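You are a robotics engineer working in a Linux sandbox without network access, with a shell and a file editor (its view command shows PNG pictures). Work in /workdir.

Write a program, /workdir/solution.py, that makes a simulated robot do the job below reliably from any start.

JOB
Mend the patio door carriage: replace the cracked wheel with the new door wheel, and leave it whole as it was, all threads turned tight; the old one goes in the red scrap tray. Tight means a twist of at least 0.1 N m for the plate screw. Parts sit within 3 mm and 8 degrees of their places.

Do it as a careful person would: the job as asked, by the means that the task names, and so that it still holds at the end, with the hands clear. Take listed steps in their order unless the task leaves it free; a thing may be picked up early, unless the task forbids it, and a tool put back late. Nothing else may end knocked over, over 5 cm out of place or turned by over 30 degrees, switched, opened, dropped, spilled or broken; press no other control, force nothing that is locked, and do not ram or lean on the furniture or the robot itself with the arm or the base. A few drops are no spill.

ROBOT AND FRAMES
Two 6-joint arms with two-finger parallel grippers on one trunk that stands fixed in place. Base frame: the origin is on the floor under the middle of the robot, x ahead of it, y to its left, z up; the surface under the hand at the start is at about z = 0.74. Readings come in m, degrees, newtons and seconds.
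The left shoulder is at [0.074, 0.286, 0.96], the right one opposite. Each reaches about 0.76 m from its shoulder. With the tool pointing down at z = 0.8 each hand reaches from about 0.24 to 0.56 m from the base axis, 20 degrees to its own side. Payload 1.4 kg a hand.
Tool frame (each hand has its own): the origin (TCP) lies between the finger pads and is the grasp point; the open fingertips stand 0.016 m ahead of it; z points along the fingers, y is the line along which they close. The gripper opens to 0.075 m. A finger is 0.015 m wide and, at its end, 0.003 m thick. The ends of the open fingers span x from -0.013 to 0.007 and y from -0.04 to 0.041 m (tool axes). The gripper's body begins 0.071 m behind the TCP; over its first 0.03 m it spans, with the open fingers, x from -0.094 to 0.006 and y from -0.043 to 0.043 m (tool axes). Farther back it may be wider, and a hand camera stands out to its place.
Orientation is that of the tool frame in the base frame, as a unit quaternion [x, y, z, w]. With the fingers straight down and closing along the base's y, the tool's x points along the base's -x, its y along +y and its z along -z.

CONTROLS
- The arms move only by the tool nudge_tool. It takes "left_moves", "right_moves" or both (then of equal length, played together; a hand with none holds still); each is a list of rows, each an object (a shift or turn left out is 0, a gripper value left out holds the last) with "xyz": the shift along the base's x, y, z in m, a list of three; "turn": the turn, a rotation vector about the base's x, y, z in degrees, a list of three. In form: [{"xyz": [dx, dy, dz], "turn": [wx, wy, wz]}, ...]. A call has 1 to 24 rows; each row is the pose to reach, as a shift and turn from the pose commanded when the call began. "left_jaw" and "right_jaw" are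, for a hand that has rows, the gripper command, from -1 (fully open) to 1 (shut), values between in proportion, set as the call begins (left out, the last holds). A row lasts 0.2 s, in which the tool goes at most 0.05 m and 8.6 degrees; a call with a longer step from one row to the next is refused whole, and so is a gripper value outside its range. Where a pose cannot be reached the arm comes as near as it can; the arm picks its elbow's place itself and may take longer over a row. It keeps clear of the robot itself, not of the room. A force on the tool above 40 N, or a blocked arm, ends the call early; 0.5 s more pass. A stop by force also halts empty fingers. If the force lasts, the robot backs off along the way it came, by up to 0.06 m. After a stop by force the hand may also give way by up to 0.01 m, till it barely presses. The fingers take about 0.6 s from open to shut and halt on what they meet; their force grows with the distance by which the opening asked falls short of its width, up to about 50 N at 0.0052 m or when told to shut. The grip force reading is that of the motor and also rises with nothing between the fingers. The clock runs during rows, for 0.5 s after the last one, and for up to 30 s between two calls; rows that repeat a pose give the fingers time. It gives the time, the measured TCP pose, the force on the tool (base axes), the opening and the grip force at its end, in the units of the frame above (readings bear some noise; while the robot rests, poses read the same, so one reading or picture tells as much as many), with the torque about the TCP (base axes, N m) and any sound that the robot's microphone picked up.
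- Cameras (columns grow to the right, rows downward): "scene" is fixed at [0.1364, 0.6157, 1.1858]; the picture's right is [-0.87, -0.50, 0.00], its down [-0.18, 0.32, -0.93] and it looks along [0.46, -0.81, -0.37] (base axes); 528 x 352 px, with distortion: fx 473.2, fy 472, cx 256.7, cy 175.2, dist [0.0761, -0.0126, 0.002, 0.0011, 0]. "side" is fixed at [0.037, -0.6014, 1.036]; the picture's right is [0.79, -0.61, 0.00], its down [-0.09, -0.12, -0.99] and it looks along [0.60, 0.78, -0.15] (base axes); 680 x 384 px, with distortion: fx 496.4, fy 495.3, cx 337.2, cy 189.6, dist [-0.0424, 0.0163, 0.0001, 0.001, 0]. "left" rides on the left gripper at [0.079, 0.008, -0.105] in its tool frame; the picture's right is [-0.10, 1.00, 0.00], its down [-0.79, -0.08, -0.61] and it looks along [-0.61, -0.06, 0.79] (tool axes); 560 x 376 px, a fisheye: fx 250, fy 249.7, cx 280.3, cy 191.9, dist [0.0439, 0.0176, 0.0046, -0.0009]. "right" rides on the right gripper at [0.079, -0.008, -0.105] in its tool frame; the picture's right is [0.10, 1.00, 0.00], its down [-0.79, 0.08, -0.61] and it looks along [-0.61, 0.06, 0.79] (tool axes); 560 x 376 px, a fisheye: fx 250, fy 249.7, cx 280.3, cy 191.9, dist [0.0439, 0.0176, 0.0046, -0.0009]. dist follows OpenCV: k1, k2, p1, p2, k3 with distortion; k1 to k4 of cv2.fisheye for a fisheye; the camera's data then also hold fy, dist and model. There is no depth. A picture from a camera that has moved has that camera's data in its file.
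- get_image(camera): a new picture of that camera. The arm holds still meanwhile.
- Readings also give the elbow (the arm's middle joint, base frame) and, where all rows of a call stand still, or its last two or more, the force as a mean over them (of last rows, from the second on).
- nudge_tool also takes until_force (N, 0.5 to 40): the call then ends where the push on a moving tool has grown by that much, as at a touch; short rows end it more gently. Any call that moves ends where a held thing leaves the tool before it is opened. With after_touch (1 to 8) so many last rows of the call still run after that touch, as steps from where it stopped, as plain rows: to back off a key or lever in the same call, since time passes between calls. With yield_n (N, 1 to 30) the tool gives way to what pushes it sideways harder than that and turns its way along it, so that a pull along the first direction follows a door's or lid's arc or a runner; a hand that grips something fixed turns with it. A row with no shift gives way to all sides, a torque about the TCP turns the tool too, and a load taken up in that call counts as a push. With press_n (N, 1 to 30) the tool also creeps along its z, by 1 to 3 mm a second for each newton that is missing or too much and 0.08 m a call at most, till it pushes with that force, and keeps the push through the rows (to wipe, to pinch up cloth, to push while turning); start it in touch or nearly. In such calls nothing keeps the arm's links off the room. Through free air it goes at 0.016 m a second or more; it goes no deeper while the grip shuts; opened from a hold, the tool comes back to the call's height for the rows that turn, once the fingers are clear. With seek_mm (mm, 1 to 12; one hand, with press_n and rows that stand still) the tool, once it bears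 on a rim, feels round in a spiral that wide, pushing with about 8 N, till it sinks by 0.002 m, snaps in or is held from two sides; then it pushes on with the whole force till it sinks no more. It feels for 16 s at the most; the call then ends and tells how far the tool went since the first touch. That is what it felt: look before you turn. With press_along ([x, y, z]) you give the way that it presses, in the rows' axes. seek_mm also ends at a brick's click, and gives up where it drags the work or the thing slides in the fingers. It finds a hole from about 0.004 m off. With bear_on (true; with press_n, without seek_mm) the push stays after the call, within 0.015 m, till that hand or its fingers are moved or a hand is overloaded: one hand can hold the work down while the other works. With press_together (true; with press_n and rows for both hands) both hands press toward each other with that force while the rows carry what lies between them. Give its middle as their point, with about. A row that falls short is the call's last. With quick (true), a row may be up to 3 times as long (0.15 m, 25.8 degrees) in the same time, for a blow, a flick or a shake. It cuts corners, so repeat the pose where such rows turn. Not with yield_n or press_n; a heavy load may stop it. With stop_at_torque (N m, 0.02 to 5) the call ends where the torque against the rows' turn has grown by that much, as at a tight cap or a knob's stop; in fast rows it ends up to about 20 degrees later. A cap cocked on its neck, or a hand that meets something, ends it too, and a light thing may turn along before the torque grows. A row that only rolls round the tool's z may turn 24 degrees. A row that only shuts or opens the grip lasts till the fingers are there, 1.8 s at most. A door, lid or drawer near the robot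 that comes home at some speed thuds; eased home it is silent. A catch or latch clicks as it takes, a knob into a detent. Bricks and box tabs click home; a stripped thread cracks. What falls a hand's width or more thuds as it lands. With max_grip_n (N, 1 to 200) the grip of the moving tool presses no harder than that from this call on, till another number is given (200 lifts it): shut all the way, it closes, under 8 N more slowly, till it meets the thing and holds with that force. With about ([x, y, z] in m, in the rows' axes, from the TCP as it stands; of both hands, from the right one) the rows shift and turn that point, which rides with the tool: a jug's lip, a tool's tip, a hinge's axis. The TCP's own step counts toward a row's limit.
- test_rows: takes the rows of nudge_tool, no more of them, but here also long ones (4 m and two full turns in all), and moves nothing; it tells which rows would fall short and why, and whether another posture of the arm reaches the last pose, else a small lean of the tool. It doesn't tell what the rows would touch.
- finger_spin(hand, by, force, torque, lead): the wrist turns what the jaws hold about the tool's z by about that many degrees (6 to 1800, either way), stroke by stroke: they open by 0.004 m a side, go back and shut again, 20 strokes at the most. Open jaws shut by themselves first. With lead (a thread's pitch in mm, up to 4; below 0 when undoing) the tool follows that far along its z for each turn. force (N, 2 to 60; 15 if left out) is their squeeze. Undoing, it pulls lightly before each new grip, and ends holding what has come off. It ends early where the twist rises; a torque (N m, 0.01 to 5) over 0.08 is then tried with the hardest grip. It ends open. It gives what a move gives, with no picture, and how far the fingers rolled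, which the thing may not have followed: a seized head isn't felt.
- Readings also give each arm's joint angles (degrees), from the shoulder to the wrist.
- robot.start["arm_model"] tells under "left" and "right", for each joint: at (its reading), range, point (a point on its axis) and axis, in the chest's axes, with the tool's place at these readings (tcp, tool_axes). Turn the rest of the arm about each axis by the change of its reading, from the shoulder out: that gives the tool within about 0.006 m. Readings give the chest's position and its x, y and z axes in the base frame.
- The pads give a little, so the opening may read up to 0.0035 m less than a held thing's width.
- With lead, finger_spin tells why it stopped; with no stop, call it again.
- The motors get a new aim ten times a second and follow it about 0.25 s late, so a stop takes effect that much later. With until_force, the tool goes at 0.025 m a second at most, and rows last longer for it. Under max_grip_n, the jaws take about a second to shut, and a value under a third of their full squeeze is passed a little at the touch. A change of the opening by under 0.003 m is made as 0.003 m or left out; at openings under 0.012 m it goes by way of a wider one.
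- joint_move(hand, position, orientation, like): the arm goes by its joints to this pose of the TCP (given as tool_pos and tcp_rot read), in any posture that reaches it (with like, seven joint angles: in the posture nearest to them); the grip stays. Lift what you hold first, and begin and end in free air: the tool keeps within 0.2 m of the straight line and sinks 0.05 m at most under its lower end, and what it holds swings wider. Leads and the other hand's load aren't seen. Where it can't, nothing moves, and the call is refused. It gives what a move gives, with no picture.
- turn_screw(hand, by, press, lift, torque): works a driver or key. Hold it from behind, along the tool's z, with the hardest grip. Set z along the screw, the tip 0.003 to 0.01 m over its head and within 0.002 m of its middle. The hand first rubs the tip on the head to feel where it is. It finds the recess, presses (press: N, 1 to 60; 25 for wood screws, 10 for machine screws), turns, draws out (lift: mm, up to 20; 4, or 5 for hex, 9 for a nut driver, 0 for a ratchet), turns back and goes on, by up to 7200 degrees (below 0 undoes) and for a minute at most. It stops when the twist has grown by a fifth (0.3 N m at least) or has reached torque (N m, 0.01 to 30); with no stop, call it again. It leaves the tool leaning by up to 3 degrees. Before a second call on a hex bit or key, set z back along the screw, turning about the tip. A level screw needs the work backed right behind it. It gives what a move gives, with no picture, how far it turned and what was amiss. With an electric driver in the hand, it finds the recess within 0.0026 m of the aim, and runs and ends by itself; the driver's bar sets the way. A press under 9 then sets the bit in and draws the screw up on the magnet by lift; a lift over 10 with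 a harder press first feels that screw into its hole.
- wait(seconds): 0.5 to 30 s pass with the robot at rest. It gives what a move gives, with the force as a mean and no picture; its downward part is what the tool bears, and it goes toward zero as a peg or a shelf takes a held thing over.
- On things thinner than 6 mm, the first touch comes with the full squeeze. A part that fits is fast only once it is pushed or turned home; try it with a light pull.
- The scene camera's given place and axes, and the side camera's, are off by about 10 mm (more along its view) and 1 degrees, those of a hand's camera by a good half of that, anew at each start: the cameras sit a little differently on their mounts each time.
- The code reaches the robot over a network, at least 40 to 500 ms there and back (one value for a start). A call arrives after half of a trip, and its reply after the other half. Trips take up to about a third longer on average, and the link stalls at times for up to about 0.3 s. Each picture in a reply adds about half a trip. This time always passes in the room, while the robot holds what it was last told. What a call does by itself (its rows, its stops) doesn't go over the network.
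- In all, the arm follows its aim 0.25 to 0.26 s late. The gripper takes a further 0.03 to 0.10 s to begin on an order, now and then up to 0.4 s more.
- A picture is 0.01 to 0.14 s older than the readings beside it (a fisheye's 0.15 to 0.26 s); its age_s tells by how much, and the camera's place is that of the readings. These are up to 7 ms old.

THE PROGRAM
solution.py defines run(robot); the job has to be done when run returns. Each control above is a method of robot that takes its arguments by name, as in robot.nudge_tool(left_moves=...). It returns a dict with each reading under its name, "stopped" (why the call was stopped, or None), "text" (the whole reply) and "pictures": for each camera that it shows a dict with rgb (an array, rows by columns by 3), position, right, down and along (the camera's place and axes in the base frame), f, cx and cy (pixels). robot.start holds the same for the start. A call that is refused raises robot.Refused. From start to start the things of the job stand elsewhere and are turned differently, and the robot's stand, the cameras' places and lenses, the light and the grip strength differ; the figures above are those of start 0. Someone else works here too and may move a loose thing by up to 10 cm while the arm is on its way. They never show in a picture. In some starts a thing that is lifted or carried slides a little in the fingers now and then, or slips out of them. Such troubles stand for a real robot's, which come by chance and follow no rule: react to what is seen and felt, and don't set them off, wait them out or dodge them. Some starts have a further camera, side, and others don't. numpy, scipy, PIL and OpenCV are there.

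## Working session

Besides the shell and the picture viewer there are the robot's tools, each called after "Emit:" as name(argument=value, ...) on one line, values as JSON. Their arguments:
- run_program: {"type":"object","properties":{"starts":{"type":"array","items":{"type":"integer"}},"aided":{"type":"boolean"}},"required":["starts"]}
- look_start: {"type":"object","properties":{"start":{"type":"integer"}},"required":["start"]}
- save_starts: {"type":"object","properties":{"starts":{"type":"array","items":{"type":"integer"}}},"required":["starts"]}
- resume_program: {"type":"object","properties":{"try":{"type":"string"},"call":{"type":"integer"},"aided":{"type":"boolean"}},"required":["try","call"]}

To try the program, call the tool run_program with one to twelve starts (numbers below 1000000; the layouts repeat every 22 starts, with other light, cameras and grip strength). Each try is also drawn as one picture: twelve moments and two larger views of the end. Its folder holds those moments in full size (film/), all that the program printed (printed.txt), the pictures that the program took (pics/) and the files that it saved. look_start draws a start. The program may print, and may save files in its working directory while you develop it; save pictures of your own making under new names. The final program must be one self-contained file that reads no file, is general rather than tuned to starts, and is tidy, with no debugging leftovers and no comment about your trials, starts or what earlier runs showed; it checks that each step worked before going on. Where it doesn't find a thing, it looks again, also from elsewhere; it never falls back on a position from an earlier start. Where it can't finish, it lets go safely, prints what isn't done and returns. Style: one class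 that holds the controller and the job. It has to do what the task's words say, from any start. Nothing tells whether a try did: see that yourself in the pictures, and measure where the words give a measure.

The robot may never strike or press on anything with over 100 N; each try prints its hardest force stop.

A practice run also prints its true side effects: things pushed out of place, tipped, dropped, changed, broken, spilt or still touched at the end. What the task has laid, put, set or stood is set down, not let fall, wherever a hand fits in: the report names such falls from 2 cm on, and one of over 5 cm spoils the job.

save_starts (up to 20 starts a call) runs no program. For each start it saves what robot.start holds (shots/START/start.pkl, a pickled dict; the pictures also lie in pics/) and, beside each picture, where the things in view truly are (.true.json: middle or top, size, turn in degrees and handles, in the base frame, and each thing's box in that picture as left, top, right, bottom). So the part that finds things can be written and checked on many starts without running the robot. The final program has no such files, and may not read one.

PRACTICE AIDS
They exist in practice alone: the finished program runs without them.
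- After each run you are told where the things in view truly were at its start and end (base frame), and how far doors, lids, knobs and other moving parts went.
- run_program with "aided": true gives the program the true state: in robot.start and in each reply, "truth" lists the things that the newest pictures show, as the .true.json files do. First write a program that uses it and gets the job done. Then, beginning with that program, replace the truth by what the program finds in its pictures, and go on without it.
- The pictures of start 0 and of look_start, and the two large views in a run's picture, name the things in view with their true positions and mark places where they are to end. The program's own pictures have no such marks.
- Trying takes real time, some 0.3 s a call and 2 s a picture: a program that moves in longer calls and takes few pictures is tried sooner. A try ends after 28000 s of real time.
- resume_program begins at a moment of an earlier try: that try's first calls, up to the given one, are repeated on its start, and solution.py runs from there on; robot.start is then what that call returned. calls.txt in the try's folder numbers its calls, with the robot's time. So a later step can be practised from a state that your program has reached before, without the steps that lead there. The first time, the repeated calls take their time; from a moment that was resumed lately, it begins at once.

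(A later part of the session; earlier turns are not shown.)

```bash
cd /workdir && cat src/e_control.py
```

```text
# ---------------------------------------------------------------- the controller and the job

HANDS = {"left": 1, "right": -1}
OPEN = 0.075
STIFFNESS = np.array([80.0, 80, 80, 10, 10, 10])
SWINGS = np.linspace(1, 0, 11) * (-1) ** np.arange(11)
WIGGLE = np.array([0.6, 0.7, -1.0, 1.2, 1.2, 1.5]) * DEG
# What is learnt about each arm: joint zeros, shift and turn of its foot, sag per joint, the camera's seat
# on the gripper, and a passing rest that fades as the arm moves on.
ZEROS, FOOT, SAG, SEAT, REST = slice(0, 6), slice(6, 12), slice(12, 16), slice(16, 22), slice(22, 28)
REST_DOUBT = spread(0.8, 0.2)
FIRST_DOUBT = np.diag(np.concatenate([
    (np.array([1.2, 1.2, 1.2, 2.5, 2.5, 3.5]) * DEG) ** 2, np.diag(spread((35, 35, 12), (0.8, 0.8, 3))),
    (np.array([0.12, 0.15, 0.5, 0.5]) * DEG) ** 2, np.diag(spread(5, 0.4)), np.diag(REST_DOUBT)]))
# High poses from which the bench is searched: x, y to the hand's own side, z, yaw to the other side, and pitch.
LOOKOUTS = [(0.36, 0.13, 1.04, 0, 26), (0.36, 0.0, 1.03, 15, 26), (0.35, 0.32, 1.04, 15, 22),
            (0.3, 0.15, 0.99, 0, 8), (0.3, 0.0, 0.99, 45, 14), (0.3, 0.33, 1.0, -20, 8),
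            (0.45, 0.12, 1.02, 5, 29), (0.42, 0.0, 1.0, 25, 30), (0.42, 0.34, 1.04, -10, 28)]
# Close poses from which the carriage is inspected: place in its frame, yaw and pitch.
CLOSE_LOOKS = [((-0.05, -0.02, 0.12), 40, 10), ((-0.06, -0.02, 0.13), -10, 35)]
# Ways to hold a thing, as hand and pitch, the best first: for fitting a part, for merely moving it,
# for standing a fallen driver up, and for merely moving that.
FINE_WAYS = [("right", pitch) for pitch in (10, 16, 22, 28)]
ALL_WAYS = [(hand, pitch) for pitch in (14, 24, 32, 35, 38, 41, 44, 50, 56) for hand in ("right", "left")]
RIGHTING_WAYS = [("right", pitch) for pitch in (54, 48, 60, 66)]
LYING_WAYS = [(hand, pitch) for pitch in (90, -90, 105, 75, -75, 120, -120, 60, -60, 130, 138, 144, 150)
              for hand in ("right", "left")]
# The room wanted round the hand beyond a cushion, from ample to scant. Plans are made without the last.
MARGINS = (5 * MM, 1 * MM, -2 * MM, -5 * MM)
# Where a part that doesn't drop over its pin is tried in turn.
SEARCH = np.array([(0, 0), (-1.5, 0), (1.5, 0), (0, -1.8), (0, 1.8), (-3, 0), (-2, -2), (-2, 2), (2, 2), (2, -2)]) * MM
UNDO, TIGHTEN = 1, -1
NOWHERE = standing((2, 0, 0))


def pinch(name, pitch):
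    """The tool's pose in a thing's frame, at a pitch in degrees: low on both sides of a part, or on the driver's handle.

    A pitch below 0 takes the handle with the hand rolled over.
    """
    if name == "driver":
        return hand_pose((-0.006, 0, 0.164), np.pi * (pitch < 0), pitch * DEG)
    tips = (-0.005 * np.cos(2 * pitch * DEG), 0, KINDS[name]["tips"] * (2 if pitch > 30 and "wheel" in name else 1))
    return hand_pose(tips, 0, pitch * DEG) @ pose((-0.0055, 0, -0.016))


def bar_pinch(way, back):
    """The tool's pose, in the driver's frame, with one finger on the bar's end and the other on the handle."""
    slant = pose(rotvec=(0, 0, way * 18 * DEG))
    return hand_pose((0, 0.008, 0.1042), -90 * DEG, 100 * DEG) @ slant @ pose((0, 0, -back))


class Trouble(Exception):
    """A step went wrong; another go may mend it. lost names a thing that has to be found anew."""

    def __init__(self, what, lost=None):
        super().__init__(what)
        self.lost = lost


class Unfinished(Exception):
    """A step could not be done."""


class CarriageMender:
    def __init__(self, robot):
        self.robot = robot
        self.arms = {hand: make_arm(robot.start, hand) for hand in HANDS}
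        self.state, self.angles, self.things = {}, {}, {}
        self.note(robot.start)
        self.sent = {hand: self.reading(hand) for hand in HANDS}
        self.bias = {hand: np.zeros(6) for hand in HANDS}
        self.load = {hand: 0.0 for hand in HANDS}
        self.mount = {hand: inv(self.arms[hand]["tool"]) @ make_view(robot.start["pictures"][hand])["read"]
                      for hand in HANDS}
        self.learnt = {hand: np.zeros(len(FIRST_DOUBT)) for hand in HANDS}
        self.doubt = {hand: FIRST_DOUBT.copy() for hand in HANDS}
        self.last_angles = {hand: self.arms[hand]["home"] for hand in HANDS}
        self.bare = np.zeros(bench_grid(0, 0.01).shape[:2], bool)
        self.used_spots, self.pin, self.bar = [], None, None
        self.screw_rise, self.screw_order = [0.0, 0.0], [0, 1]

    # ------------------------------------------------------------ where the hands truly are

    def reading(self, hand):
        return pose(self.state[hand + "_tool_pos"], Rotation.from_quat(self.state[hand + "_tcp_rot"]).as_rotvec())

    def width(self, hand):
        return self.state[hand + "_width"]

    def true_tool(self, hand, angles, learnt=None):
        """The tool's true pose at these joint readings."""
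        learnt = self.learnt[hand] if learnt is None else learnt
        arm = self.arms[hand]
        tool, jacobian, points = forward(arm, angles)
        weights = ((2, points[1:3].mean(0), 1.4), (3, points[2:4].mean(0), 1.0), (4, points[3], 0.4),
                   (6, apply(tool, (-0.04, 0, -0.12)), 1.0), (6, tool[:3, 3], self.load[hand] / 9.8))
        torques = np.zeros(6)
        for count, centre, mass in weights:
            lever = centre - points[:count]
            torques[:count] += 9.8 * mass * (lever[:, 0] * jacobian[4, :count] - lever[:, 1] * jacobian[3, :count])
        bent = angles + learnt[ZEROS]
        bent[1:5] += learnt[SAG] * (torques[1:5] - (9, 4.5, 0, 0))
        return moved(twist(learnt[FOOT], arm["points"][0]) @ forward(arm, bent)[0], learnt[REST])

    def seat(self, hand, learnt=None):
        """The camera's true pose in the tool's frame."""
        return moved(self.mount[hand], (self.learnt[hand] if learnt is None else learnt)[SEAT])

    def tool(self, hand):
        return self.true_tool(hand, self.angles[hand])

    def posture(self, hand, goal):
        """The joint readings at which the tool truly stands at the goal, or as near as it can."""
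        wanted, angles = goal, None
        for _ in range(5):
            angles = solve(self.arms[hand], wanted, angles)
            wanted = moved(forward(self.arms[hand], angles)[0], gap(goal, self.true_tool(hand, angles)))
        return angles

    def room(self, hand, *goals):
        """The least room that the joints have left at these poses, in degrees; below 0 if one is out of reach."""
        postures = [self.posture(hand, goal) for goal in goals]
        return min(joint_room(self.arms[hand], angles) - norm(gap(goal, self.true_tool(hand, angles))) / MM
                   for goal, angles in zip(goals, postures))

    def bearing(self, hand, at):
        """The direction in which a place lies from the hand's shoulder."""
        away = at[:3, 3] - self.arms[hand]["points"][0]
        return np.arctan2(away[1], away[0])

    def too_far(self, hand, goal):
        return self.posture(hand, goal)[2] < BENT + 2 * DEG

    def learn(self, hand, slopes, expected, step, doubt):
        """Takes in a measured twist that depends, by these slopes, on what is learnt."""
        gain = self.doubt[hand] @ slopes.T @ np.linalg.inv(expected)
        self.learnt[hand] = self.learnt[hand] + gain @ step
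        self.doubt[hand] = self.doubt[hand] - gain @ (expected - doubt) @ gain.T

    # ------------------------------------------------------------ where the things are
    # A thing's pose "at" is given in the frame of what carries it, "by": a hand, another thing, or None.

    def add(self, name, at, by=None):
        self.things[name] = dict(KINDS[name], at=at, by=by, way=None)

    def frame(self, by):
        return np.eye(4) if by is None else self.tool(by) if by in HANDS else self.where(by)

    def where(self, name):
        return self.frame(self.things[name]["by"]) @ self.things[name]["at"]

    def put(self, name, at, by):
        """Notes that a thing stands at this pose of the base frame, and what carries it."""
        self.things[name].update(at=inv(self.frame(by)) @ at, by=by)

    def held(self, hand):
        return next((name for name, thing in self.things.items() if thing["by"] == hand), None)

    def family(self, name):
        """A thing and all that rides on it."""
        return [name] + [each for child, thing in self.things.items() if thing["by"] == name
                         for each in self.family(child)]

    def whole_shape(self, name):
        back = inv(self.where(name))
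        return [piece for each in self.family(name) for piece in placed(self.things[each]["shape"], back @ self.where(each))]

    # ------------------------------------------------------------ seeing

    def snap(self, hand):
        """A view from the hand's camera at rest, posed by what is learnt so far."""
        for _ in range(3):
            view = make_view(self.robot.get_image(camera=hand)["pictures"][hand])
            read = view["read"] @ inv(self.mount[hand])
            if norm(gap(read, self.reading(hand))[:3]) < 2.5 * MM:
                break
            self.pause(0.5)
        self.angles[hand] = solve(self.arms[hand], read, self.angles[hand], 0)
        view["hand"], view["angles"] = hand, self.angles[hand]
        view["grippers"] = [(gripper_solids(round(self.width(each) / MM)), inv(self.tool(hand)) @ self.tool(each),
                             (1.5 if each == hand else 10) * MM) for each in HANDS]
        keep = np.exp(-norm(view["angles"] - self.last_angles[hand]) / (40 * DEG) - 0.05)
        fade = np.ones(len(FIRST_DOUBT))
        fade[REST] = keep
        self.learnt[hand] = self.learnt[hand] * fade
        self.doubt[hand] = self.doubt[hand] * np.outer(fade, fade)
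        self.doubt[hand][REST, REST] += (1 - keep ** 2) * REST_DOUBT
        self.last_angles[hand] = view["angles"]
        self.pose_view(view)
        log_view(self, view)
        return view

    def pose_view(self, view, but=None):
        """Sets the view's pose, and lets the grippers and all known things, but one and its riders, screen it."""
        view["tool"] = self.true_tool(view["hand"], view["angles"])
        view["pose"] = view["tool"] @ self.seat(view["hand"])
        view["screens"] = [(shape, view["tool"] @ at, margin) for shape, at, margin in view["grippers"]]
        view["screens"] += [(thing["shape"], self.where(name), -0.25 * MM) for name, thing in self.things.items()
                            if name not in (self.family(but) if but else ())]

    def view_slopes(self, view, pivot):
        """How a thing seems to move in the view, as a twist about the pivot, with what is learnt."""
        hand, slopes, here = view["hand"], [], pose(pivot)
        for nudge in 1e-6 * np.eye(len(FIRST_DOUBT)):
            learnt = self.learnt[hand] + nudge
            camera = self.true_tool(hand, view["angles"], learnt) @ self.seat(hand, learnt)
            slopes.append(gap(camera @ inv(view["pose"]) @ here, here) / -1e-6)
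        return np.array(slopes).T

    def find_seat(self, view, hand):
        """Learns how the camera sits on its gripper from the outline of the fingers."""
        own = dict(view, pose=self.seat(hand), screens=[])
        slopes = -np.eye(len(FIRST_DOUBT))[SEAT]
        expected = slopes @ self.doubt[hand] @ slopes.T
        found = search([own], finger_outline(self.width(hand)), np.eye(4), expected, own["pose"][:3, 3], 4000, 8)
        log("seat", hand, round(found["share"], 2), fmt(found["step"]))
        if found["share"] > 0.55:
            self.learn(hand, slopes, expected, found["step"], found["doubt"])
        return found["share"] > 0.55

    def sight(self, view, name, own_doubt=None, near=None, share=0.42):
        """Finds a thing where it is thought to be, or near another pose, and tells whether it is there.

        What the thing's own doubt doesn't account for corrects the view and what is learnt about the arm.
        """
        hand, at, shape = view["hand"], self.where(name), self.whole_shape(name)
        self.pose_view(view, name)
        pivot = at[:3, 3]
        slopes = self.view_slopes(view, pivot)
        own_doubt = np.zeros((6, 6)) if own_doubt is None else own_doubt
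        expected = slopes @ self.doubt[hand] @ slopes.T + own_doubt
        found = fit([view], shape, at, expected, pivot, None if near is None else gap(near, at), (3, 2.5, 2, 1.5, 1.5))
        if near is None and (found["share"] < 0.6 or np.trace(expected[:3, :3]) > (3 * MM) ** 2):
            found = max(found, search([view], shape, at, expected * 2, pivot), key=lambda each: each["share"])
        good = found["share"] > share and found["count"] > (15 if own_doubt.any() else 40)
        log("sight", hand, name, round(found["share"], 2), int(found["count"]), fmt(found["step"]), round(found["surprise"], 1))
        if good:
            if found["step"] @ np.linalg.solve(expected, found["step"]) > 30 and not own_doubt.any():
                jump = np.linalg.solve(slopes[:, REST], found["step"])
                self.doubt[hand][REST, REST] += np.outer(jump, jump) + REST_DOUBT
                expected = slopes @ self.doubt[hand] @ slopes.T
            found = fit([view], shape, at, expected / 3, pivot, found["step"], (1.5, 1.5))
            self.learn(hand, slopes, expected, found["step"], found["doubt"] * 3)
            self.put(name, moved(at, own_doubt @ np.linalg.solve(expected, found["step"])), self.things[name]["by"])
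        self.pose_view(view)
        return good

    def refine(self, views, name, doubt, pivot=None, widen=(1,)):
        """Finds a thing in views whose poses are trusted, and tells whether it is there."""
        at, shape, best = self.where(name), self.whole_shape(name), None
        for view in views:
            self.pose_view(view, name)
        for factor in widen:
            found = search(views, shape, at, doubt * factor ** 2, pivot, 500 * factor)
            best = found if best is None or found["share"] > best["share"] + 0.08 else best
            if best["share"] > 0.65:
                break
        good = best["share"] > 0.42 and best["count"] > 15
        log("refine", name, len(views), round(best["share"], 2), int(best["count"]), fmt(best["step"]), factor)
        if good:
            self.put(name, best["at"], self.things[name]["by"])
        return good

    def look(self, hand):
        """A view that is set right by the carriage, as far as it shows that."""
        view = self.snap(hand)
        if self.edges_shown(view, "stand") > 90:
            self.sight(view, "stand")
        return view

    def edges_shown(self, view, name):
        """How many of a thing's edge points the view ought to show."""
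        self.pose_view(view, name)
        return len(visible_edges(view, self.whole_shape(name), self.where(name))[0])

    def find_body(self, view):
        """The carriage has a little play in its stand."""
        self.pose_view(view, "body")
        found = fit([view], self.whole_shape("body"), self.where("body"), spread((0.5, 0.5, 0.01), (0.01, 0.01, 0.2)),
< truncated lines 283-292 >
...pose_view(view)
        axes = np.kron(np.eye(2), view["tool"][:3, :3])
        doubt = axes @ spread((1.2, 0.5, 1.0), (0.3, 1.0, 0.4)) @ axes.T
        return self.refine([view], name, doubt, view["tool"][:3, 3], (1, 5))

    def screws_aside(self, view):
        """How far, on average, the screws that hang in the held plate are off the middles of their holes."""
        self.pose_view(view, "plate")
        holes = [self.where("plate") @ pose((*xy, PLATE_THICK)) for xy in SCREWS]
        fits = [search([view], HEAD, hole, spread((1, 0.5, 0.01), 0.01)) for hole in holes]
        log("heads", [(round(each["share"], 2), fmt(each["step"])[:2]) for each in fits])
        return np.mean([(inv(hole) @ found["at"])[:2, 3] * (found["share"] > 0.5) for hole, found in zip(holes, fits)], 0)

    def spot(self, views, name):
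        """Searches the views for a thing. Returns the pose at which it seems to stand, or None.

        A thing that may lie at any height has to show in all of the views at once.
        """
        kind, shape, best, most = KINDS[name], self.whole_shape(name), None, 0.0
        for view in views:
            self.pose_view(view, name)
        for view in views:
            some = views if len(kind["levels"]) > 1 else [view]
            places = [guess for level in kind["levels"] for guess in guesses(view, kind, level)]
            for guess, lie in product(places, kind["lies"]):
                found = search(some, shape, guess @ lie, kind["rough"], guess[:3, 3])
                whole = sum(len(visible_edges(dict(each, screens=[]), shape, found["at"])[0]) for each in some)
                merit = found["share"] * np.sqrt(found["count"] / max(1, whole)) * found["count"] / (found["count"] + 15)
                log("spot", name, round(found["share"], 2), int(found["count"]), round(merit, 2), found["at"][:3, 3], round(heading(found["at"]) / DEG))
                if found["share"] > 0.55 and merit > max(most, 0.3):
                    best, most = found["at"], merit
            if most > 0.55:
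                break
        return best

    def lookouts(self, hand):
        """Goes from one look-out to the next."""
        self.make_way(hand)
        for x, y, z, yaw, pitch in LOOKOUTS:
            self.travel(hand, hand_pose((x, y * HANDS[hand], z), -yaw * HANDS[hand] * DEG, pitch * DEG))
            yield

    def find(self, name, hand="right", views=()):
        """Finds a thing anywhere on the bench: in the given views, or else from the look-outs."""
        looks = (self.look(hand) for _ in self.lookouts(hand))
        count = 3 if name == "driver" else 1
        for some in chain([views], iter(lambda: list(islice(looks, count)), [])):
            seems = self.spot(some, name)
            if seems is not None:
                self.put(name, seems if name == "driver" else upright(seems, BENCH), None)
                return
        raise Unfinished(f"the {name} is nowhere to be seen")

    def inspect(self):
        """Close views of the carriage from two sides."""
        self.make_way("right")
        views = []
        for xyz, yaw, pitch in CLOSE_LOOKS:
            self.travel("right", self.within_reach("right", self.where("stand") @ hand_pose(xyz, yaw * DEG, pitch * DEG)))
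            views.append(self.look("right"))
        return views

    def home(self, name):
        """A part's seat in the carriage's frame."""
        return pose((*((0, 0) if name == "plate" else self.pin), SEATS[name]))

    def find_on_carriage(self, name):
        """Tells whether a part has come to rest on its seat, or anywhere else on the carriage."""
        views, shape, seat = self.inspect(), KINDS[name]["shape"], self.where("body") @ self.home(name)
        for view in views:
            self.pose_view(view, name)
        twins = [self.where(each) for each, thing in self.things.items() if each != name and thing["shape"] is shape]
        fits = [search(views, shape, seat, spread(1.5, 1.5))]
        fits += [search(views, shape, guess, spread((8, 8, 12), (9, 9, 6)))
                 for view in views for guess in guesses(view, KINDS[name], 0.025)]
        log("on carriage", [(round(each["share"], 2), int(each["count"]), fmt(gap(each["at"], seat))) for each in fits])
        fits = [each for each in fits if each["share"] > (0.45 if norm(gap(each["at"], seat)[:3]) < 2 * MM else 0.56)
                and each["count"] > 20 and all(norm(gap(each["at"], twin)[:3]) > 0.008 for twin in twins)]
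        if not fits:
            return False
        at = max(fits, key=lambda each: each["share"] * np.sqrt(each["count"]))["at"]
        if norm(gap(at, seat)[:3]) < 2 * MM:
            self.put(name, seat, "body")
        else:
            self.put(name, at, "stand" if at[2, 3] > BENCH + 0.006 else None)
        return True

    def find_in_block(self):
        """Tells whether the driver has dropped back into its hole."""
        self.travel("right", self.in_block(back=0.13) @ self.driver_grip())
        handle = apply(self.in_block(), [(0, 0, z) for z in np.linspace(0.12, 0.21, 10)])
        there = colours(self.look("right"), handle)["deep blue"].mean() > 0.25
        if there:
            self.put("driver", self.in_block(), "block")
        return there

    def find_again(self, name):
        """Finds a thing that was moved or has fallen, beginning with where it may have got caught."""
        below = np.array([(*self.where(name)[:2, 3], BENCH)])
        near = {each: distance(below, KINDS[each]["shape"], self.where(each))[0] < 0.06 for each in ("stand", "block")}
        self.put(name, NOWHERE, None)
        if name == "driver":
            self.note_bar(None)
        if not (name in SEATS and near["stand"] and self.find_on_carriage(name)
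                or name == "driver" and near["block"] and self.find_in_block()):
            self.find(name, "left" if self.held("left") else "right")

    # ------------------------------------------------------------ moving

    def note(self, reply):
        """Takes in a reply. The joint readings tell a tool's turn better than its own reading does."""
        self.state = reply
        for hand, arm in self.arms.items():
            angles = np.radians(reply[hand + "_joint angles"])[arm["used"]]
            tool, jacobian, _ = forward(arm, angles)
            error = gap(self.reading(hand), tool) * (1, 1, 1, 0.25, 0.25, 0.25)
            self.angles[hand] = angles + np.linalg.solve(jacobian.T @ jacobian + 1e-6 * np.eye(6), jacobian.T @ error)

    def pause(self, seconds):
        self.note(self.robot.wait(seconds=seconds))

    def command(self, hand, angles):
        """The pose to ask for so that the soft joints come to these angles under their load."""
        give = forward(self.arms[hand], angles)[1][2] / STIFFNESS
        return forward(self.arms[hand], angles + self.bias[hand] + self.load[hand] * give)[0]

    def play(self, hand, poses, **options):
        """Sends poses, one a row, and leaves out those just out of reach. Returns why the arm stopped early, or None."""
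        skip = 0
        while poses:
            steps = [gap(each, self.sent[hand]) for each in poses[:24]]
            if norm(steps[0][:3]) > 0.05 or norm(steps[0][3:]) > 8.5 * DEG:
                return "out of reach"
            rows = [{"xyz": step[:3].tolist(), "turn": np.degrees(step[3:]).tolist()} for step in steps]
            self.note(self.robot.nudge_tool(**{hand + "_moves": rows}, **options))
            short = re.search(r"out of reach.*?row (\d+)", self.state["text"])
            self.sent[hand] = self.command(hand, self.angles[hand]) if short else poses[len(rows) - 1]
            poses = poses[max(int(short[1]), 1) + skip if short else len(rows):]
            skip = 2 * skip + 1 if short else 0
            log_play(self, hand, rows, options)
            if self.state["stopped"]:
                self.sent = {each: self.reading(each) for each in HANDS}
                return self.state["stopped"]
        return None

    def move(self, hand, *goals, stride=0.035, load=None, wiggle=0.0):
        """Takes the tool along straight lines through true poses, and returns the joint angles that it aimed at.

        load is the weight that the hand is to bear from now on; below 0 it presses down. A wiggle shakes every
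        joint less and less at the end, so that friction leaves none of them off its aim.
        """
        self.load[hand] = self.load[hand] if load is None else load
        rows = [self.sent[hand]]
        for goal in goals:
            angles = self.posture(hand, goal)
            start, step = rows[-1], gap(self.command(hand, angles), rows[-1])
            count = int(np.ceil(1.3 * max(norm(step[:3]) / stride, norm(step[3:]) / (6 * DEG), 1e-6)))
            parts = np.arange(1, count + 1) / count
            rows += [moved(start, step * part) for part in parts - 0.3 * np.sin(2 * np.pi * parts) / (2 * np.pi)]
        rows += [self.command(hand, angles + wiggle * WIGGLE * part) for part in SWINGS] if wiggle else []
        stopped = self.play(hand, rows[1:] + rows[-1:])
        name = self.held(hand)
        if name and self.width(hand) < KINDS[name]["width"] - 8 * MM:
            self.release(hand, None)
            raise Trouble(f"the {name} slipped out of the fingers", name)
        if stopped:
            raise Trouble(f"the arm stopped early: {stopped}")
        return angles

    def settle(self, hand, *goals, wiggle=0.8):
        """Moves in free air and comes to rest as exactly as it can."""
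        angles = self.move(hand, *goals, wiggle=wiggle)
        there = self.command(hand, self.angles[hand])
        if norm(gap(there, self.sent[hand])[:3]) > 0.014:
            self.sent[hand] = there
        else:
            self.bias[hand] = self.bias[hand] + 0.5 * (angles - self.angles[hand]).clip(-2 * DEG, 2 * DEG)

    def align(self, hand, goal, point=(0, 0, 0), within=0.7 * MM):
        """Settles the tool till a point of it is, seen from above, where the goal has it. Tells whether it had to move."""
        for count in range(7):
            miss = norm((apply(self.tool(hand), point) - apply(goal, point)) * (1, 1, 0.4))
            log("   align", np.round((apply(self.tool(hand), point) - apply(goal, point)) / MM, 1))
            if miss < within + max(0, count - 3) * 0.8 * MM:
                return count > 0
            self.settle(hand, goal)
        raise Trouble("the hand doesn't get to its place")

    def sink(self, hand, goal, stride=0.006, point=(0, 0, 0)):
        """Goes down to a goal without shaking, and makes up for what friction holds a point of the tool back."""
        aim, offset = goal, pose(point)
        for _ in range(3):
            self.move(hand, aim, stride=stride)
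            lag = gap(goal @ offset, self.tool(hand) @ offset)
            log("   sink", fmt(lag))
            if lag[2] > -MM or norm(gap(aim @ offset, goal @ offset)[:3]) > 6 * MM:
                break
            aim = moved(aim @ offset, 0.7 * lag) @ inv(offset)
        return aim

    def clearance(self, hand, goal, width, but=None):
        """How far the hand, its forearm and its load would stay from the bench and all things but one."""
        points, wants = gripper_points(round(width / MM))
        wrist = apply(goal, (-0.044, 0, -0.24))
        forearm = wrist + np.arange(0, 0.25, 0.03)[:, None] * unit(self.arms[hand]["points"][1] - wrist)
        points, wants = np.vstack([apply(goal, points), forearm]), np.append(wants, np.full(len(forearm), 0.05))
        name = self.held(hand)
        if name and name != but:
            load = apply(goal @ self.things[name]["at"], outer_points(self.things[name]["shape"]))
            points, wants = np.vstack([points, load]), np.append(wants, np.zeros(len(load)))
        gaps = [distance(points, thing["shape"], self.where(each)) for each, thing in self.things.items()
                if each not in (name, but)]
        return (np.min(gaps + [points[:, 2] - BENCH], 0) - wants).min()

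    def within_reach(self, hand, goal):
        """The goal, drawn toward the shoulder if the arm is too short for it."""
        inward = unit((self.arms[hand]["points"][0] - goal[:3, 3]) * (1, 1, 0))
        for _ in range(12):
            if not self.too_far(hand, goal):
                break
            goal = pose(0.008 * inward) @ goal
        return goal

    def crossing(self, hand, start, goal):
        """Poses from one to another: just these two if the joints allow a straight line, else as the joints take it."""
        step = gap(goal, start)
        if norm(step[3:]) < 20 * DEG or self.room(hand, *(moved(start, step * part) for part in (0.25, 0.5, 0.75))) > 0:
            return [start, goal]
        postures = np.linspace(self.posture(hand, start), self.posture(hand, goal), 5)
        return [start] + [self.true_tool(hand, angles) for angles in postures[1:-1]] + [goal]

    def travel(self, hand, goal, exactly=False):
        """Goes up, across and down to the goal, as low as what is in the way allows."""
        here, routes = self.tool(hand), []
        for lift in (0, 0.02, 0.04, 0.07, 0.1, 0.14, 0.19, 0.25):
            top = min(max(here[2, 3], goal[2, 3]) + lift, 1.1)
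            route = self.crossing(hand, *(self.within_reach(hand, raised(end, top - end[2, 3])) for end in (here, goal)))
            least = min(self.clearance(hand, moved(a, gap(b, a) * part), self.width(hand)) for a, b in zip(route, route[1:])
                        for part in np.linspace(0, 1, 3 + int(norm(gap(b, a)[:3]) / 0.02)))
            routes.append((least, route + [goal]))
            if least > 0.014:
                break
        least, route = max(routes, key=lambda each: each[0])
        log("travel", hand, goal[:3, 3], "lift", lift, "least", round(least / MM), len(route))
        route = [end for end, after in zip(route, route[1:]) if min(norm(gap(end, each)) for each in (here, after)) > MM]
        (self.settle if exactly else self.move)(hand, *route, goal)

    def make_way(self, hand):
        """Parks the other hand to its own side."""
        other = next(each for each in HANDS if each != hand)
        rest = hand_pose((0.29, 0.34 * HANDS[other], 1.03), -15 * DEG * HANDS[other], 15 * DEG)
        if norm(gap(rest, self.tool(other))[:3]) > 0.06:
            self.travel(other, rest)

    def grip(self, hand, width, force=200):
        """Sets the jaws to an opening, or with 0 shuts them with this force. Returns the opening."""
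        rows = [self.sent[hand]] * (3 if width else 7)
        self.play(hand, rows, max_grip_n=force, **{hand + "_jaw": float(1 - 2 * min(width, OPEN) / OPEN)})
        return self.width(hand)

    def release(self, hand, by, spare=0.014):
        """Opens the hand. What it held is carried by something else from now on."""
        name = self.held(hand)
        self.put(name, self.where(name), by)
        self.things[name]["way"] = None
        self.load[hand] = 0.0
        self.grip(hand, KINDS[name]["width"] + spare)
```

```bash
cd /workdir && cat src/d_shapes.py; cat src/a_geom.py | head -90
```

```text
# ---------------------------------------------------------------- the things, measured in m
# Each frame lies under its thing's middle. The carriage's has y along the plate and the wheels toward -x.

BENCH = 0.74
PINS = [(-0.006, y) for y in (-0.04, 0.04)]
SCREWS = [(0.0, y) for y in (-0.094, 0.094)]
WHEEL_SEAT, SPACER_SEAT, PLATE_SEAT, PIN_TOP = 0.0157, 0.0315, 0.0382, 0.045
PLATE_THICK, HEAD_TOP, RECESS, THREAD = 0.0066, 0.05, 0.0027, 0.004
BLOCK_TOP, BLOCK_FLOOR, TRAY_FLOOR, BAR_TRAVEL = 0.07, 0.006, 0.004, 0.005

STAND = box(-0.044, 0.042, -0.1279, 0.1279, 0, 0.0069) + box(-0.0319, 0.0295, -0.1141, 0.1141, 0.0069, 0.0137)
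STAND += [piece for x in (-0.0371, 0.035) for y in (-0.1211, 0.1211)
          for piece in disc(x, y, 0.0069, 0.009, 0.0025, "t", 8)]
STAND += box(0.08, 0.1106, -0.1001, -0.0199, 0, 0.0128)
BODY = [piece for ends in ((-0.1053, -0.0831), (0.0831, 0.1053))
        for piece in box(-0.0231, 0.0231, *ends, 0.0137, 0.0379, "ts")]
BODY += box(0.0192, 0.0231, -0.0831, 0.0831, 0.0137, 0.037, "t") + [circle(*xy, 0.0379, 0.0029, 10) for xy in SCREWS]
BODY += [piece for xy in PINS for piece in disc(*xy, 0.0137, 0.0428, 0.006, "s")]
PLATE = box(-0.0231, 0.0231, -0.1052, 0.1052, 0, PLATE_THICK, "tb") + [circle(*xy, PLATE_THICK, 0.0063) for xy in PINS]
PLATE += box(-0.0056, 0.0056, -0.0245, 0.0245, PLATE_THICK, 0.018, "tb")
PLATE += [piece for xy in SCREWS for piece in disc(*xy, PLATE_THICK, 0.016, 0.0055, "")]
HEAD = disc(0, 0, 0, 0.0031, 0.0053, "tb", 20)
WHEEL = disc(0, 0, 0.0012, 0.0148, 0.022, "tb", 40) + [circle(0, 0, 0.0148, 0.006, 14)]
SPACER = disc(0, 0, 0, 0.0058, 0.012, "tb", 32)
BLOCK = box(-0.035, 0.035, -0.0525, 0.0525, 0, BLOCK_TOP) + [circle(0, 0, BLOCK_TOP, 0.0054, 14)]
TRAY = box(-0.048, 0.048, -0.06, 0.06, 0, 0.027)[1:] + box(-0.048, 0.048, -0.06, 0.06, 0, TRAY_FLOOR, "")
TRAY += [box(*wall, 0, 0.027, "")[0] for wall in ((-0.048, -0.044, -0.06, 0.06), (0.044, 0.048, -0.06, 0.06),
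                                                  (-0.048, 0.048, -0.06, -0.056), (-0.048, 0.048, 0.056, 0.06))]
BOARD = [(-0.05, -0.21, 0.002), (-0.05, 0.21, 0.002), (0.1, 0.21, 0.265), (0.1, -0.21, 0.265)]
LEAFLET = outline(BOARD, step=8 * MM) + [solid(BOARD + [(0.14, y, 0) for y in (-0.21, 0.21)])]


def driver_shape(bar=None):
    """The driver with its tip at the origin. Where it is known which way the bar is set, that and the pads show too."""
    corners = [disc(x, y, 0.118, 0.22, 0.006, "s", step=5 * MM) for x in (-0.015, 0.015) for y in (-0.015, 0.015)]
    out = [corner[1] for corner in corners] + [solid(np.vstack([corner[0]["corners"] for corner in corners]))]
    for side in (-1, 1):
        out += [line((side * 0.0195, -0.012, z), (side * 0.0195, 0.012, z)) for z in (0.1135, 0.2193)]
        out += [line((-0.012, side * 0.0195, z), (0.012, side * 0.0195, z)) for z in (0.1135, 0.2193)]
    out += disc(0, 0, 0.0944, 0.1135, 0.0142, "bs", 30) + disc(0, 0, 0.0866, 0.0944, 0.0142, "bs", 14, foot=0.007)
    out += disc(0, 0, 0.007, 0.0866, 0.003, "s") + disc(0, 0, 0, 0.007, 0.0029, "s", step=2 * MM, foot=0.0007)
    if bar is not None:
        shift = bar * BAR_TRAVEL
        out += box(shift - 0.0254, shift + 0.0254, -0.004, 0.004, 0.0984, 0.1067, step=3 * MM, trim=0.5 * MM)
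        for y in (-0.0213, 0.0213):
            out += outline([(x, y, z) for x, z, _ in rectangle(-0.013, 0.013, 0.1263, 0.1903, 0)])
    return out


def turned(*yaws):
    return [standing((0, 0, 0), yaw * DEG) for yaw in yaws]


# The driver on its side, with the handle over the origin.
LYING = pose((0.166, 0, 0.021), (0, -90 * DEG, 0)) @ turned(180)[0]
# The doubt about a thing that stands flat on the bench, and about one that may lean on something.
ON_BENCH, ASKEW = spread((5, 5, 0.01), (0.01, 0.01, 4)), spread(6, 7)

# How each kind of thing looks from above: its colour, the height where that shows, its half sizes or radius,
# the ways and heights at which it may lie under that outline, and how rough a first guess and a later one are.
# For what gets carried: its width between the fingers, the height of their tips, the squeeze and its weight in N.
USUAL = {"lies": turned(0), "levels": (0,), "rough": spread((7, 7, 2), (0.5, 0.5, 6)), "doubt": ON_BENCH}
KINDS = {
    "stand": {"shape": STAND, "colour": "blue", "top": 0.01, "half": (0.043, 0.128),
              "rough": spread((12, 12, 15), (3, 3, 5))},
    "body": {"shape": BODY},
    "block": {"shape": BLOCK, "colour": "yellow", "top": 0.05, "half": (0.04, 0.055),
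              "lies": turned(*range(-60, 91, 30))},
    "tray": {"shape": TRAY, "colour": "red", "top": 0.016, "half": (0.05, 0.062), "lies": turned(*range(-60, 91, 30))},
    "leaflet": {"shape": LEAFLET, "colour": "white", "top": 0.0, "half": (0.05, 0.22),
                "rough": spread((7, 28, 2), (0.5, 0.5, 6))},
    "driver": {"shape": driver_shape(), "colour": "deep blue", "top": 0.03, "half": (0.028, 0.057),
               "lies": [turn @ LYING for turn in turned(90, -90)], "levels": (0, 0.025), "rough": spread(9, (9, 9, 7)),
               "doubt": spread(4, 2.5), "width": 0.042, "squeeze": 200, "weight": 3.1},
    "plate": {"shape": PLATE, "colour": "white", "top": 0.006, "half": (0.023, 0.105),
              "width": 0.051, "tips": 0.008, "squeeze": 40, "weight": 2.7},
    "new wheel": {"shape": WHEEL, "colour": "white", "top": 0.012, "half": (0.023,),
                  "width": 0.043, "tips": 0.003, "squeeze": 25, "weight": 0.2},
    "cracked wheel": {"shape": WHEEL, "colour": "yellow", "top": 0.012, "half": (0.023,),
                      "width": 0.043, "tips": 0.003, "squeeze": 25, "weight": 0.2},
    "spacer": {"shape": SPACER, "colour": "yellow", "top": 0.005, "half": (0.013,),
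               "width": 0.023, "tips": 0.001, "squeeze": 20, "weight": 0.1},
    "good wheel": {"shape": WHEEL},
    "other spacer": {"shape": SPACER},
}
KINDS = {name: {**USUAL, **kind} for name, kind in KINDS.items()}
SEATS = {"cracked wheel": WHEEL_SEAT, "new wheel": WHEEL_SEAT, "spacer": SPACER_SEAT, "plate": PLATE_SEAT}


def finger_outline(width):
    """The edges of both fingers that their own camera sees, in the tool's frame."""
    back = np.array([(5.25, 3.3, 15), (5.3, 4.6, 8), (5.5, 6.45, -4), (5.65, 9.45, -16), (5.8, 15.35, -30),
                     (6.0, 20.2, -42), (6.1, 24.9, -54)]) * MM
    face = np.array([(-3.3, 0, 15.5), (-12.8, 0.33, 8), (-22.8, 0.52, -4), (-33.1, 1.35, -15)]) * MM
    tip = np.array([(5.25, 0.4, 16), (5.25, 2.6, 16)]) * MM
    out = []
    for side in (-1, 1):
        for corners, step in ((back, 2 * MM), (face, 3 * MM), (tip, 0.4 * MM)):
            corners = (corners + (0, width / 2, 0)) * (1, side, 1)
            out += [line(a, b, step, 0) for a, b in zip(corners, corners[1:])]
    return out


@lru_cache(maxsize=None)
def gripper_solids(millimetres):
    """The gripper's fingers, at an opening of so many mm, and its body, in the tool's frame."""
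    sections = np.array([(-4, 3.4, 16), (-14, 4.6, 8), (-34, 9.5, -16), (-66, 22, -46), (-94, 26, -66)]) * MM
    out = [solid([(x, side * (millimetres * MM / 2 + y), z) for far, thick, z in pair
                  for x in (far, 0.006) for y in (0, thick)])
           for side in (-1, 1) for pair in zip(sections, sections[1:])]
    return out + box(-0.09, 0.008, -0.05, 0.05, -0.09, -0.06, "") + box(-0.075, -0.013, -0.03, 0.03, -0.25, -0.09, "")


CAMERA = box(0.075, 0.1, -0.02, 0.02, -0.128, -0.103, "") + box(0, 0.075, -0.004, 0.004, -0.125, -0.115, "")


@lru_cache(maxsize=None)
def gripper_points(millimetres):
    """Points all over the gripper and its camera, and how much room each of them wants."""
    points = outer_points(gripper_solids(millimetres) + CAMERA)
    return points, np.minimum(0.08 * (0.016 - points[:, 2]), 0.008)


# ---------------------------------------------------------------- colours, and first guesses of where things are

CELL = 4 * MM


def bench_grid(height, cell=CELL):
    axes = np.arange(0.2, 0.85, cell), np.arange(-0.6, 0.4, cell), [BENCH + height]
    return np.stack(np.meshgrid(*axes, indexing="ij"), -1)[:, :, 0]


def colours(view, points):
    """How much, from 0 to 1, the view shows each colour at these points. The bench is taken to be grey."""
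    if "grey" not in view:
        spots = bench_grid(0, 0.02)[2:-8, 7:-7]
        spots = spots[in_sight(view, spots)]
        view["grey"] = np.median(sample(view["image"], project(view, spots)), 0) if len(spots) > 40 else 110
    r, g, b = np.moveaxis(np.log((sample(view["image"], project(view, points)) + 8) / (view["grey"] + 8)), -1, 0)
    signs = {"blue": b - r - 0.28, "deep blue": b - r - 1.1, "red": r - g - 0.55, "green": g - np.maximum(r, b) - 0.25,
             "yellow": np.minimum(r - b - 0.32, 0.55 - r + g), "white": np.minimum(g - 0.3, 0.32 - np.abs(r - b)),
             "grey": np.minimum(0.2 - np.abs(r - b), 0.7 - np.abs(g))}
    return {name: (0.5 + 5 * sign).clip(0, 1) for name, sign in signs.items()}


def guesses(view, kind, level=0.0):
    """The upright poses at which the view shows most of the kind's colour, with little of it round about."""
    grid = bench_grid(level + kind["top"])
    seen = in_sight(view, grid).astype(np.float32)
    colour = (colours(view, grid)[kind["colour"]] * seen).astype(np.float32)
    reach = int(norm(np.array(kind["half"])) / CELL) + 6
    x, y = np.mgrid[-reach:reach + 1, -reach:reach + 1] * CELL
    yaws = np.arange(-90, 90, 10) * DEG if len(kind["half"]) == 2 else [0.0]
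    scores = []
    for yaw in yaws:
        along = np.abs([x * np.cos(yaw) + y * np.sin(yaw), y * np.cos(yaw) - x * np.sin(yaw)])
        beyond = (np.array([np.hypot(x, y)] if len(yaws) == 1 else along).T - kind["half"]).max(-1).T
        shares = []
        for zone in (beyond < 0, (beyond > 0.004) & (beyond < 0.02)):
            zone = (zone / zone.sum()).astype(np.float32)
            sums = [cv2.filter2D(layer, -1, zone, borderType=cv2.BORDER_CONSTANT) for layer in (colour, seen)]
            shares.append(sums[0] / np.maximum(sums[1], 0.7))
        scores.append(shares[0] - shares[1])
    best, out = np.max(scores, 0), []
    while len(out) < 3 and best.max() > 0.12:
        i, j = np.unravel_index(best.argmax(), best.shape)
        out.append(standing((*grid[i, j, :2], BENCH + level), yaws[np.argmax([score[i, j] for score in scores])]))
        best[norm(grid - grid[i, j]) < 1.5 * min(kind["half"])] = 0
    return out
"""Mends the patio door carriage: swaps the cracked wheel for the new one."""
import re
from functools import lru_cache
from itertools import chain, combinations, islice, product

import cv2
import numpy as np
from scipy.spatial import ConvexHull
from scipy.spatial.transform import Rotation

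MM = 0.001
DEG = np.pi / 180
UP = np.array([0.0, 0.0, 1.0])


# ---------------------------------------------------------------- poses (4 x 4 matrices)

def pose(xyz=(0, 0, 0), rotvec=(0, 0, 0)):
    out = np.eye(4)
    out[:3, :3] = cv2.Rodrigues(np.array(rotvec, float))[0]
    out[:3, 3] = xyz
    return out


def inv(a):
    out = np.eye(4)
    out[:3, :3] = a[:3, :3].T
    out[:3, 3] = -a[:3, :3].T @ a[:3, 3]
    return out


def apply(a, points):
    return np.asarray(points, float) @ a[:3, :3].T + a[:3, 3]


def twist(step, pivot):
    """The motion that turns by step[3:] about the pivot and shifts by step[:3]."""
    out = pose(rotvec=step[3:6])
    out[:3, 3] = pivot - out[:3, :3] @ pivot + step[:3]
    return out


def gap(to, start):
    """Shift and rotation vector from one pose to another."""
    turn = Rotation.from_matrix(to[:3, :3] @ start[:3, :3].T).as_rotvec()
    return np.concatenate([to[:3, 3] - start[:3, 3], turn])


def moved(a, step):
    return twist(np.asarray(step, float), a[:3, 3]) @ a


def raised(a, height):
    return pose((0, 0, height)) @ a


def heading(a):
    return np.arctan2(a[1, 0] - a[0, 1], a[0, 0] + a[1, 1])


def standing(xyz, yaw=0.0):
    return pose(xyz, (0, 0, yaw))


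def wrap(angle, period):
    return (angle + period / 2) % period - period / 2


def upright(a, height):
    """The pose stood straight at this height, with whichever of its two long sides is nearer to the robot in front."""
    return standing((a[0, 3], a[1, 3], height), wrap(heading(a), np.pi))


def hand_pose(xyz, yaw=0.0, pitch=0.0):
    """Fingers down, tipped forward by pitch, and turned about the vertical by yaw."""
    return standing(xyz, yaw) @ pose(rotvec=(0, np.pi - pitch, 0))


def unit(v):
    return v / (np.linalg.norm(v, axis=-1, keepdims=True) + 1e-12)


def norm(v):
    return np.linalg.norm(v, axis=-1)
```

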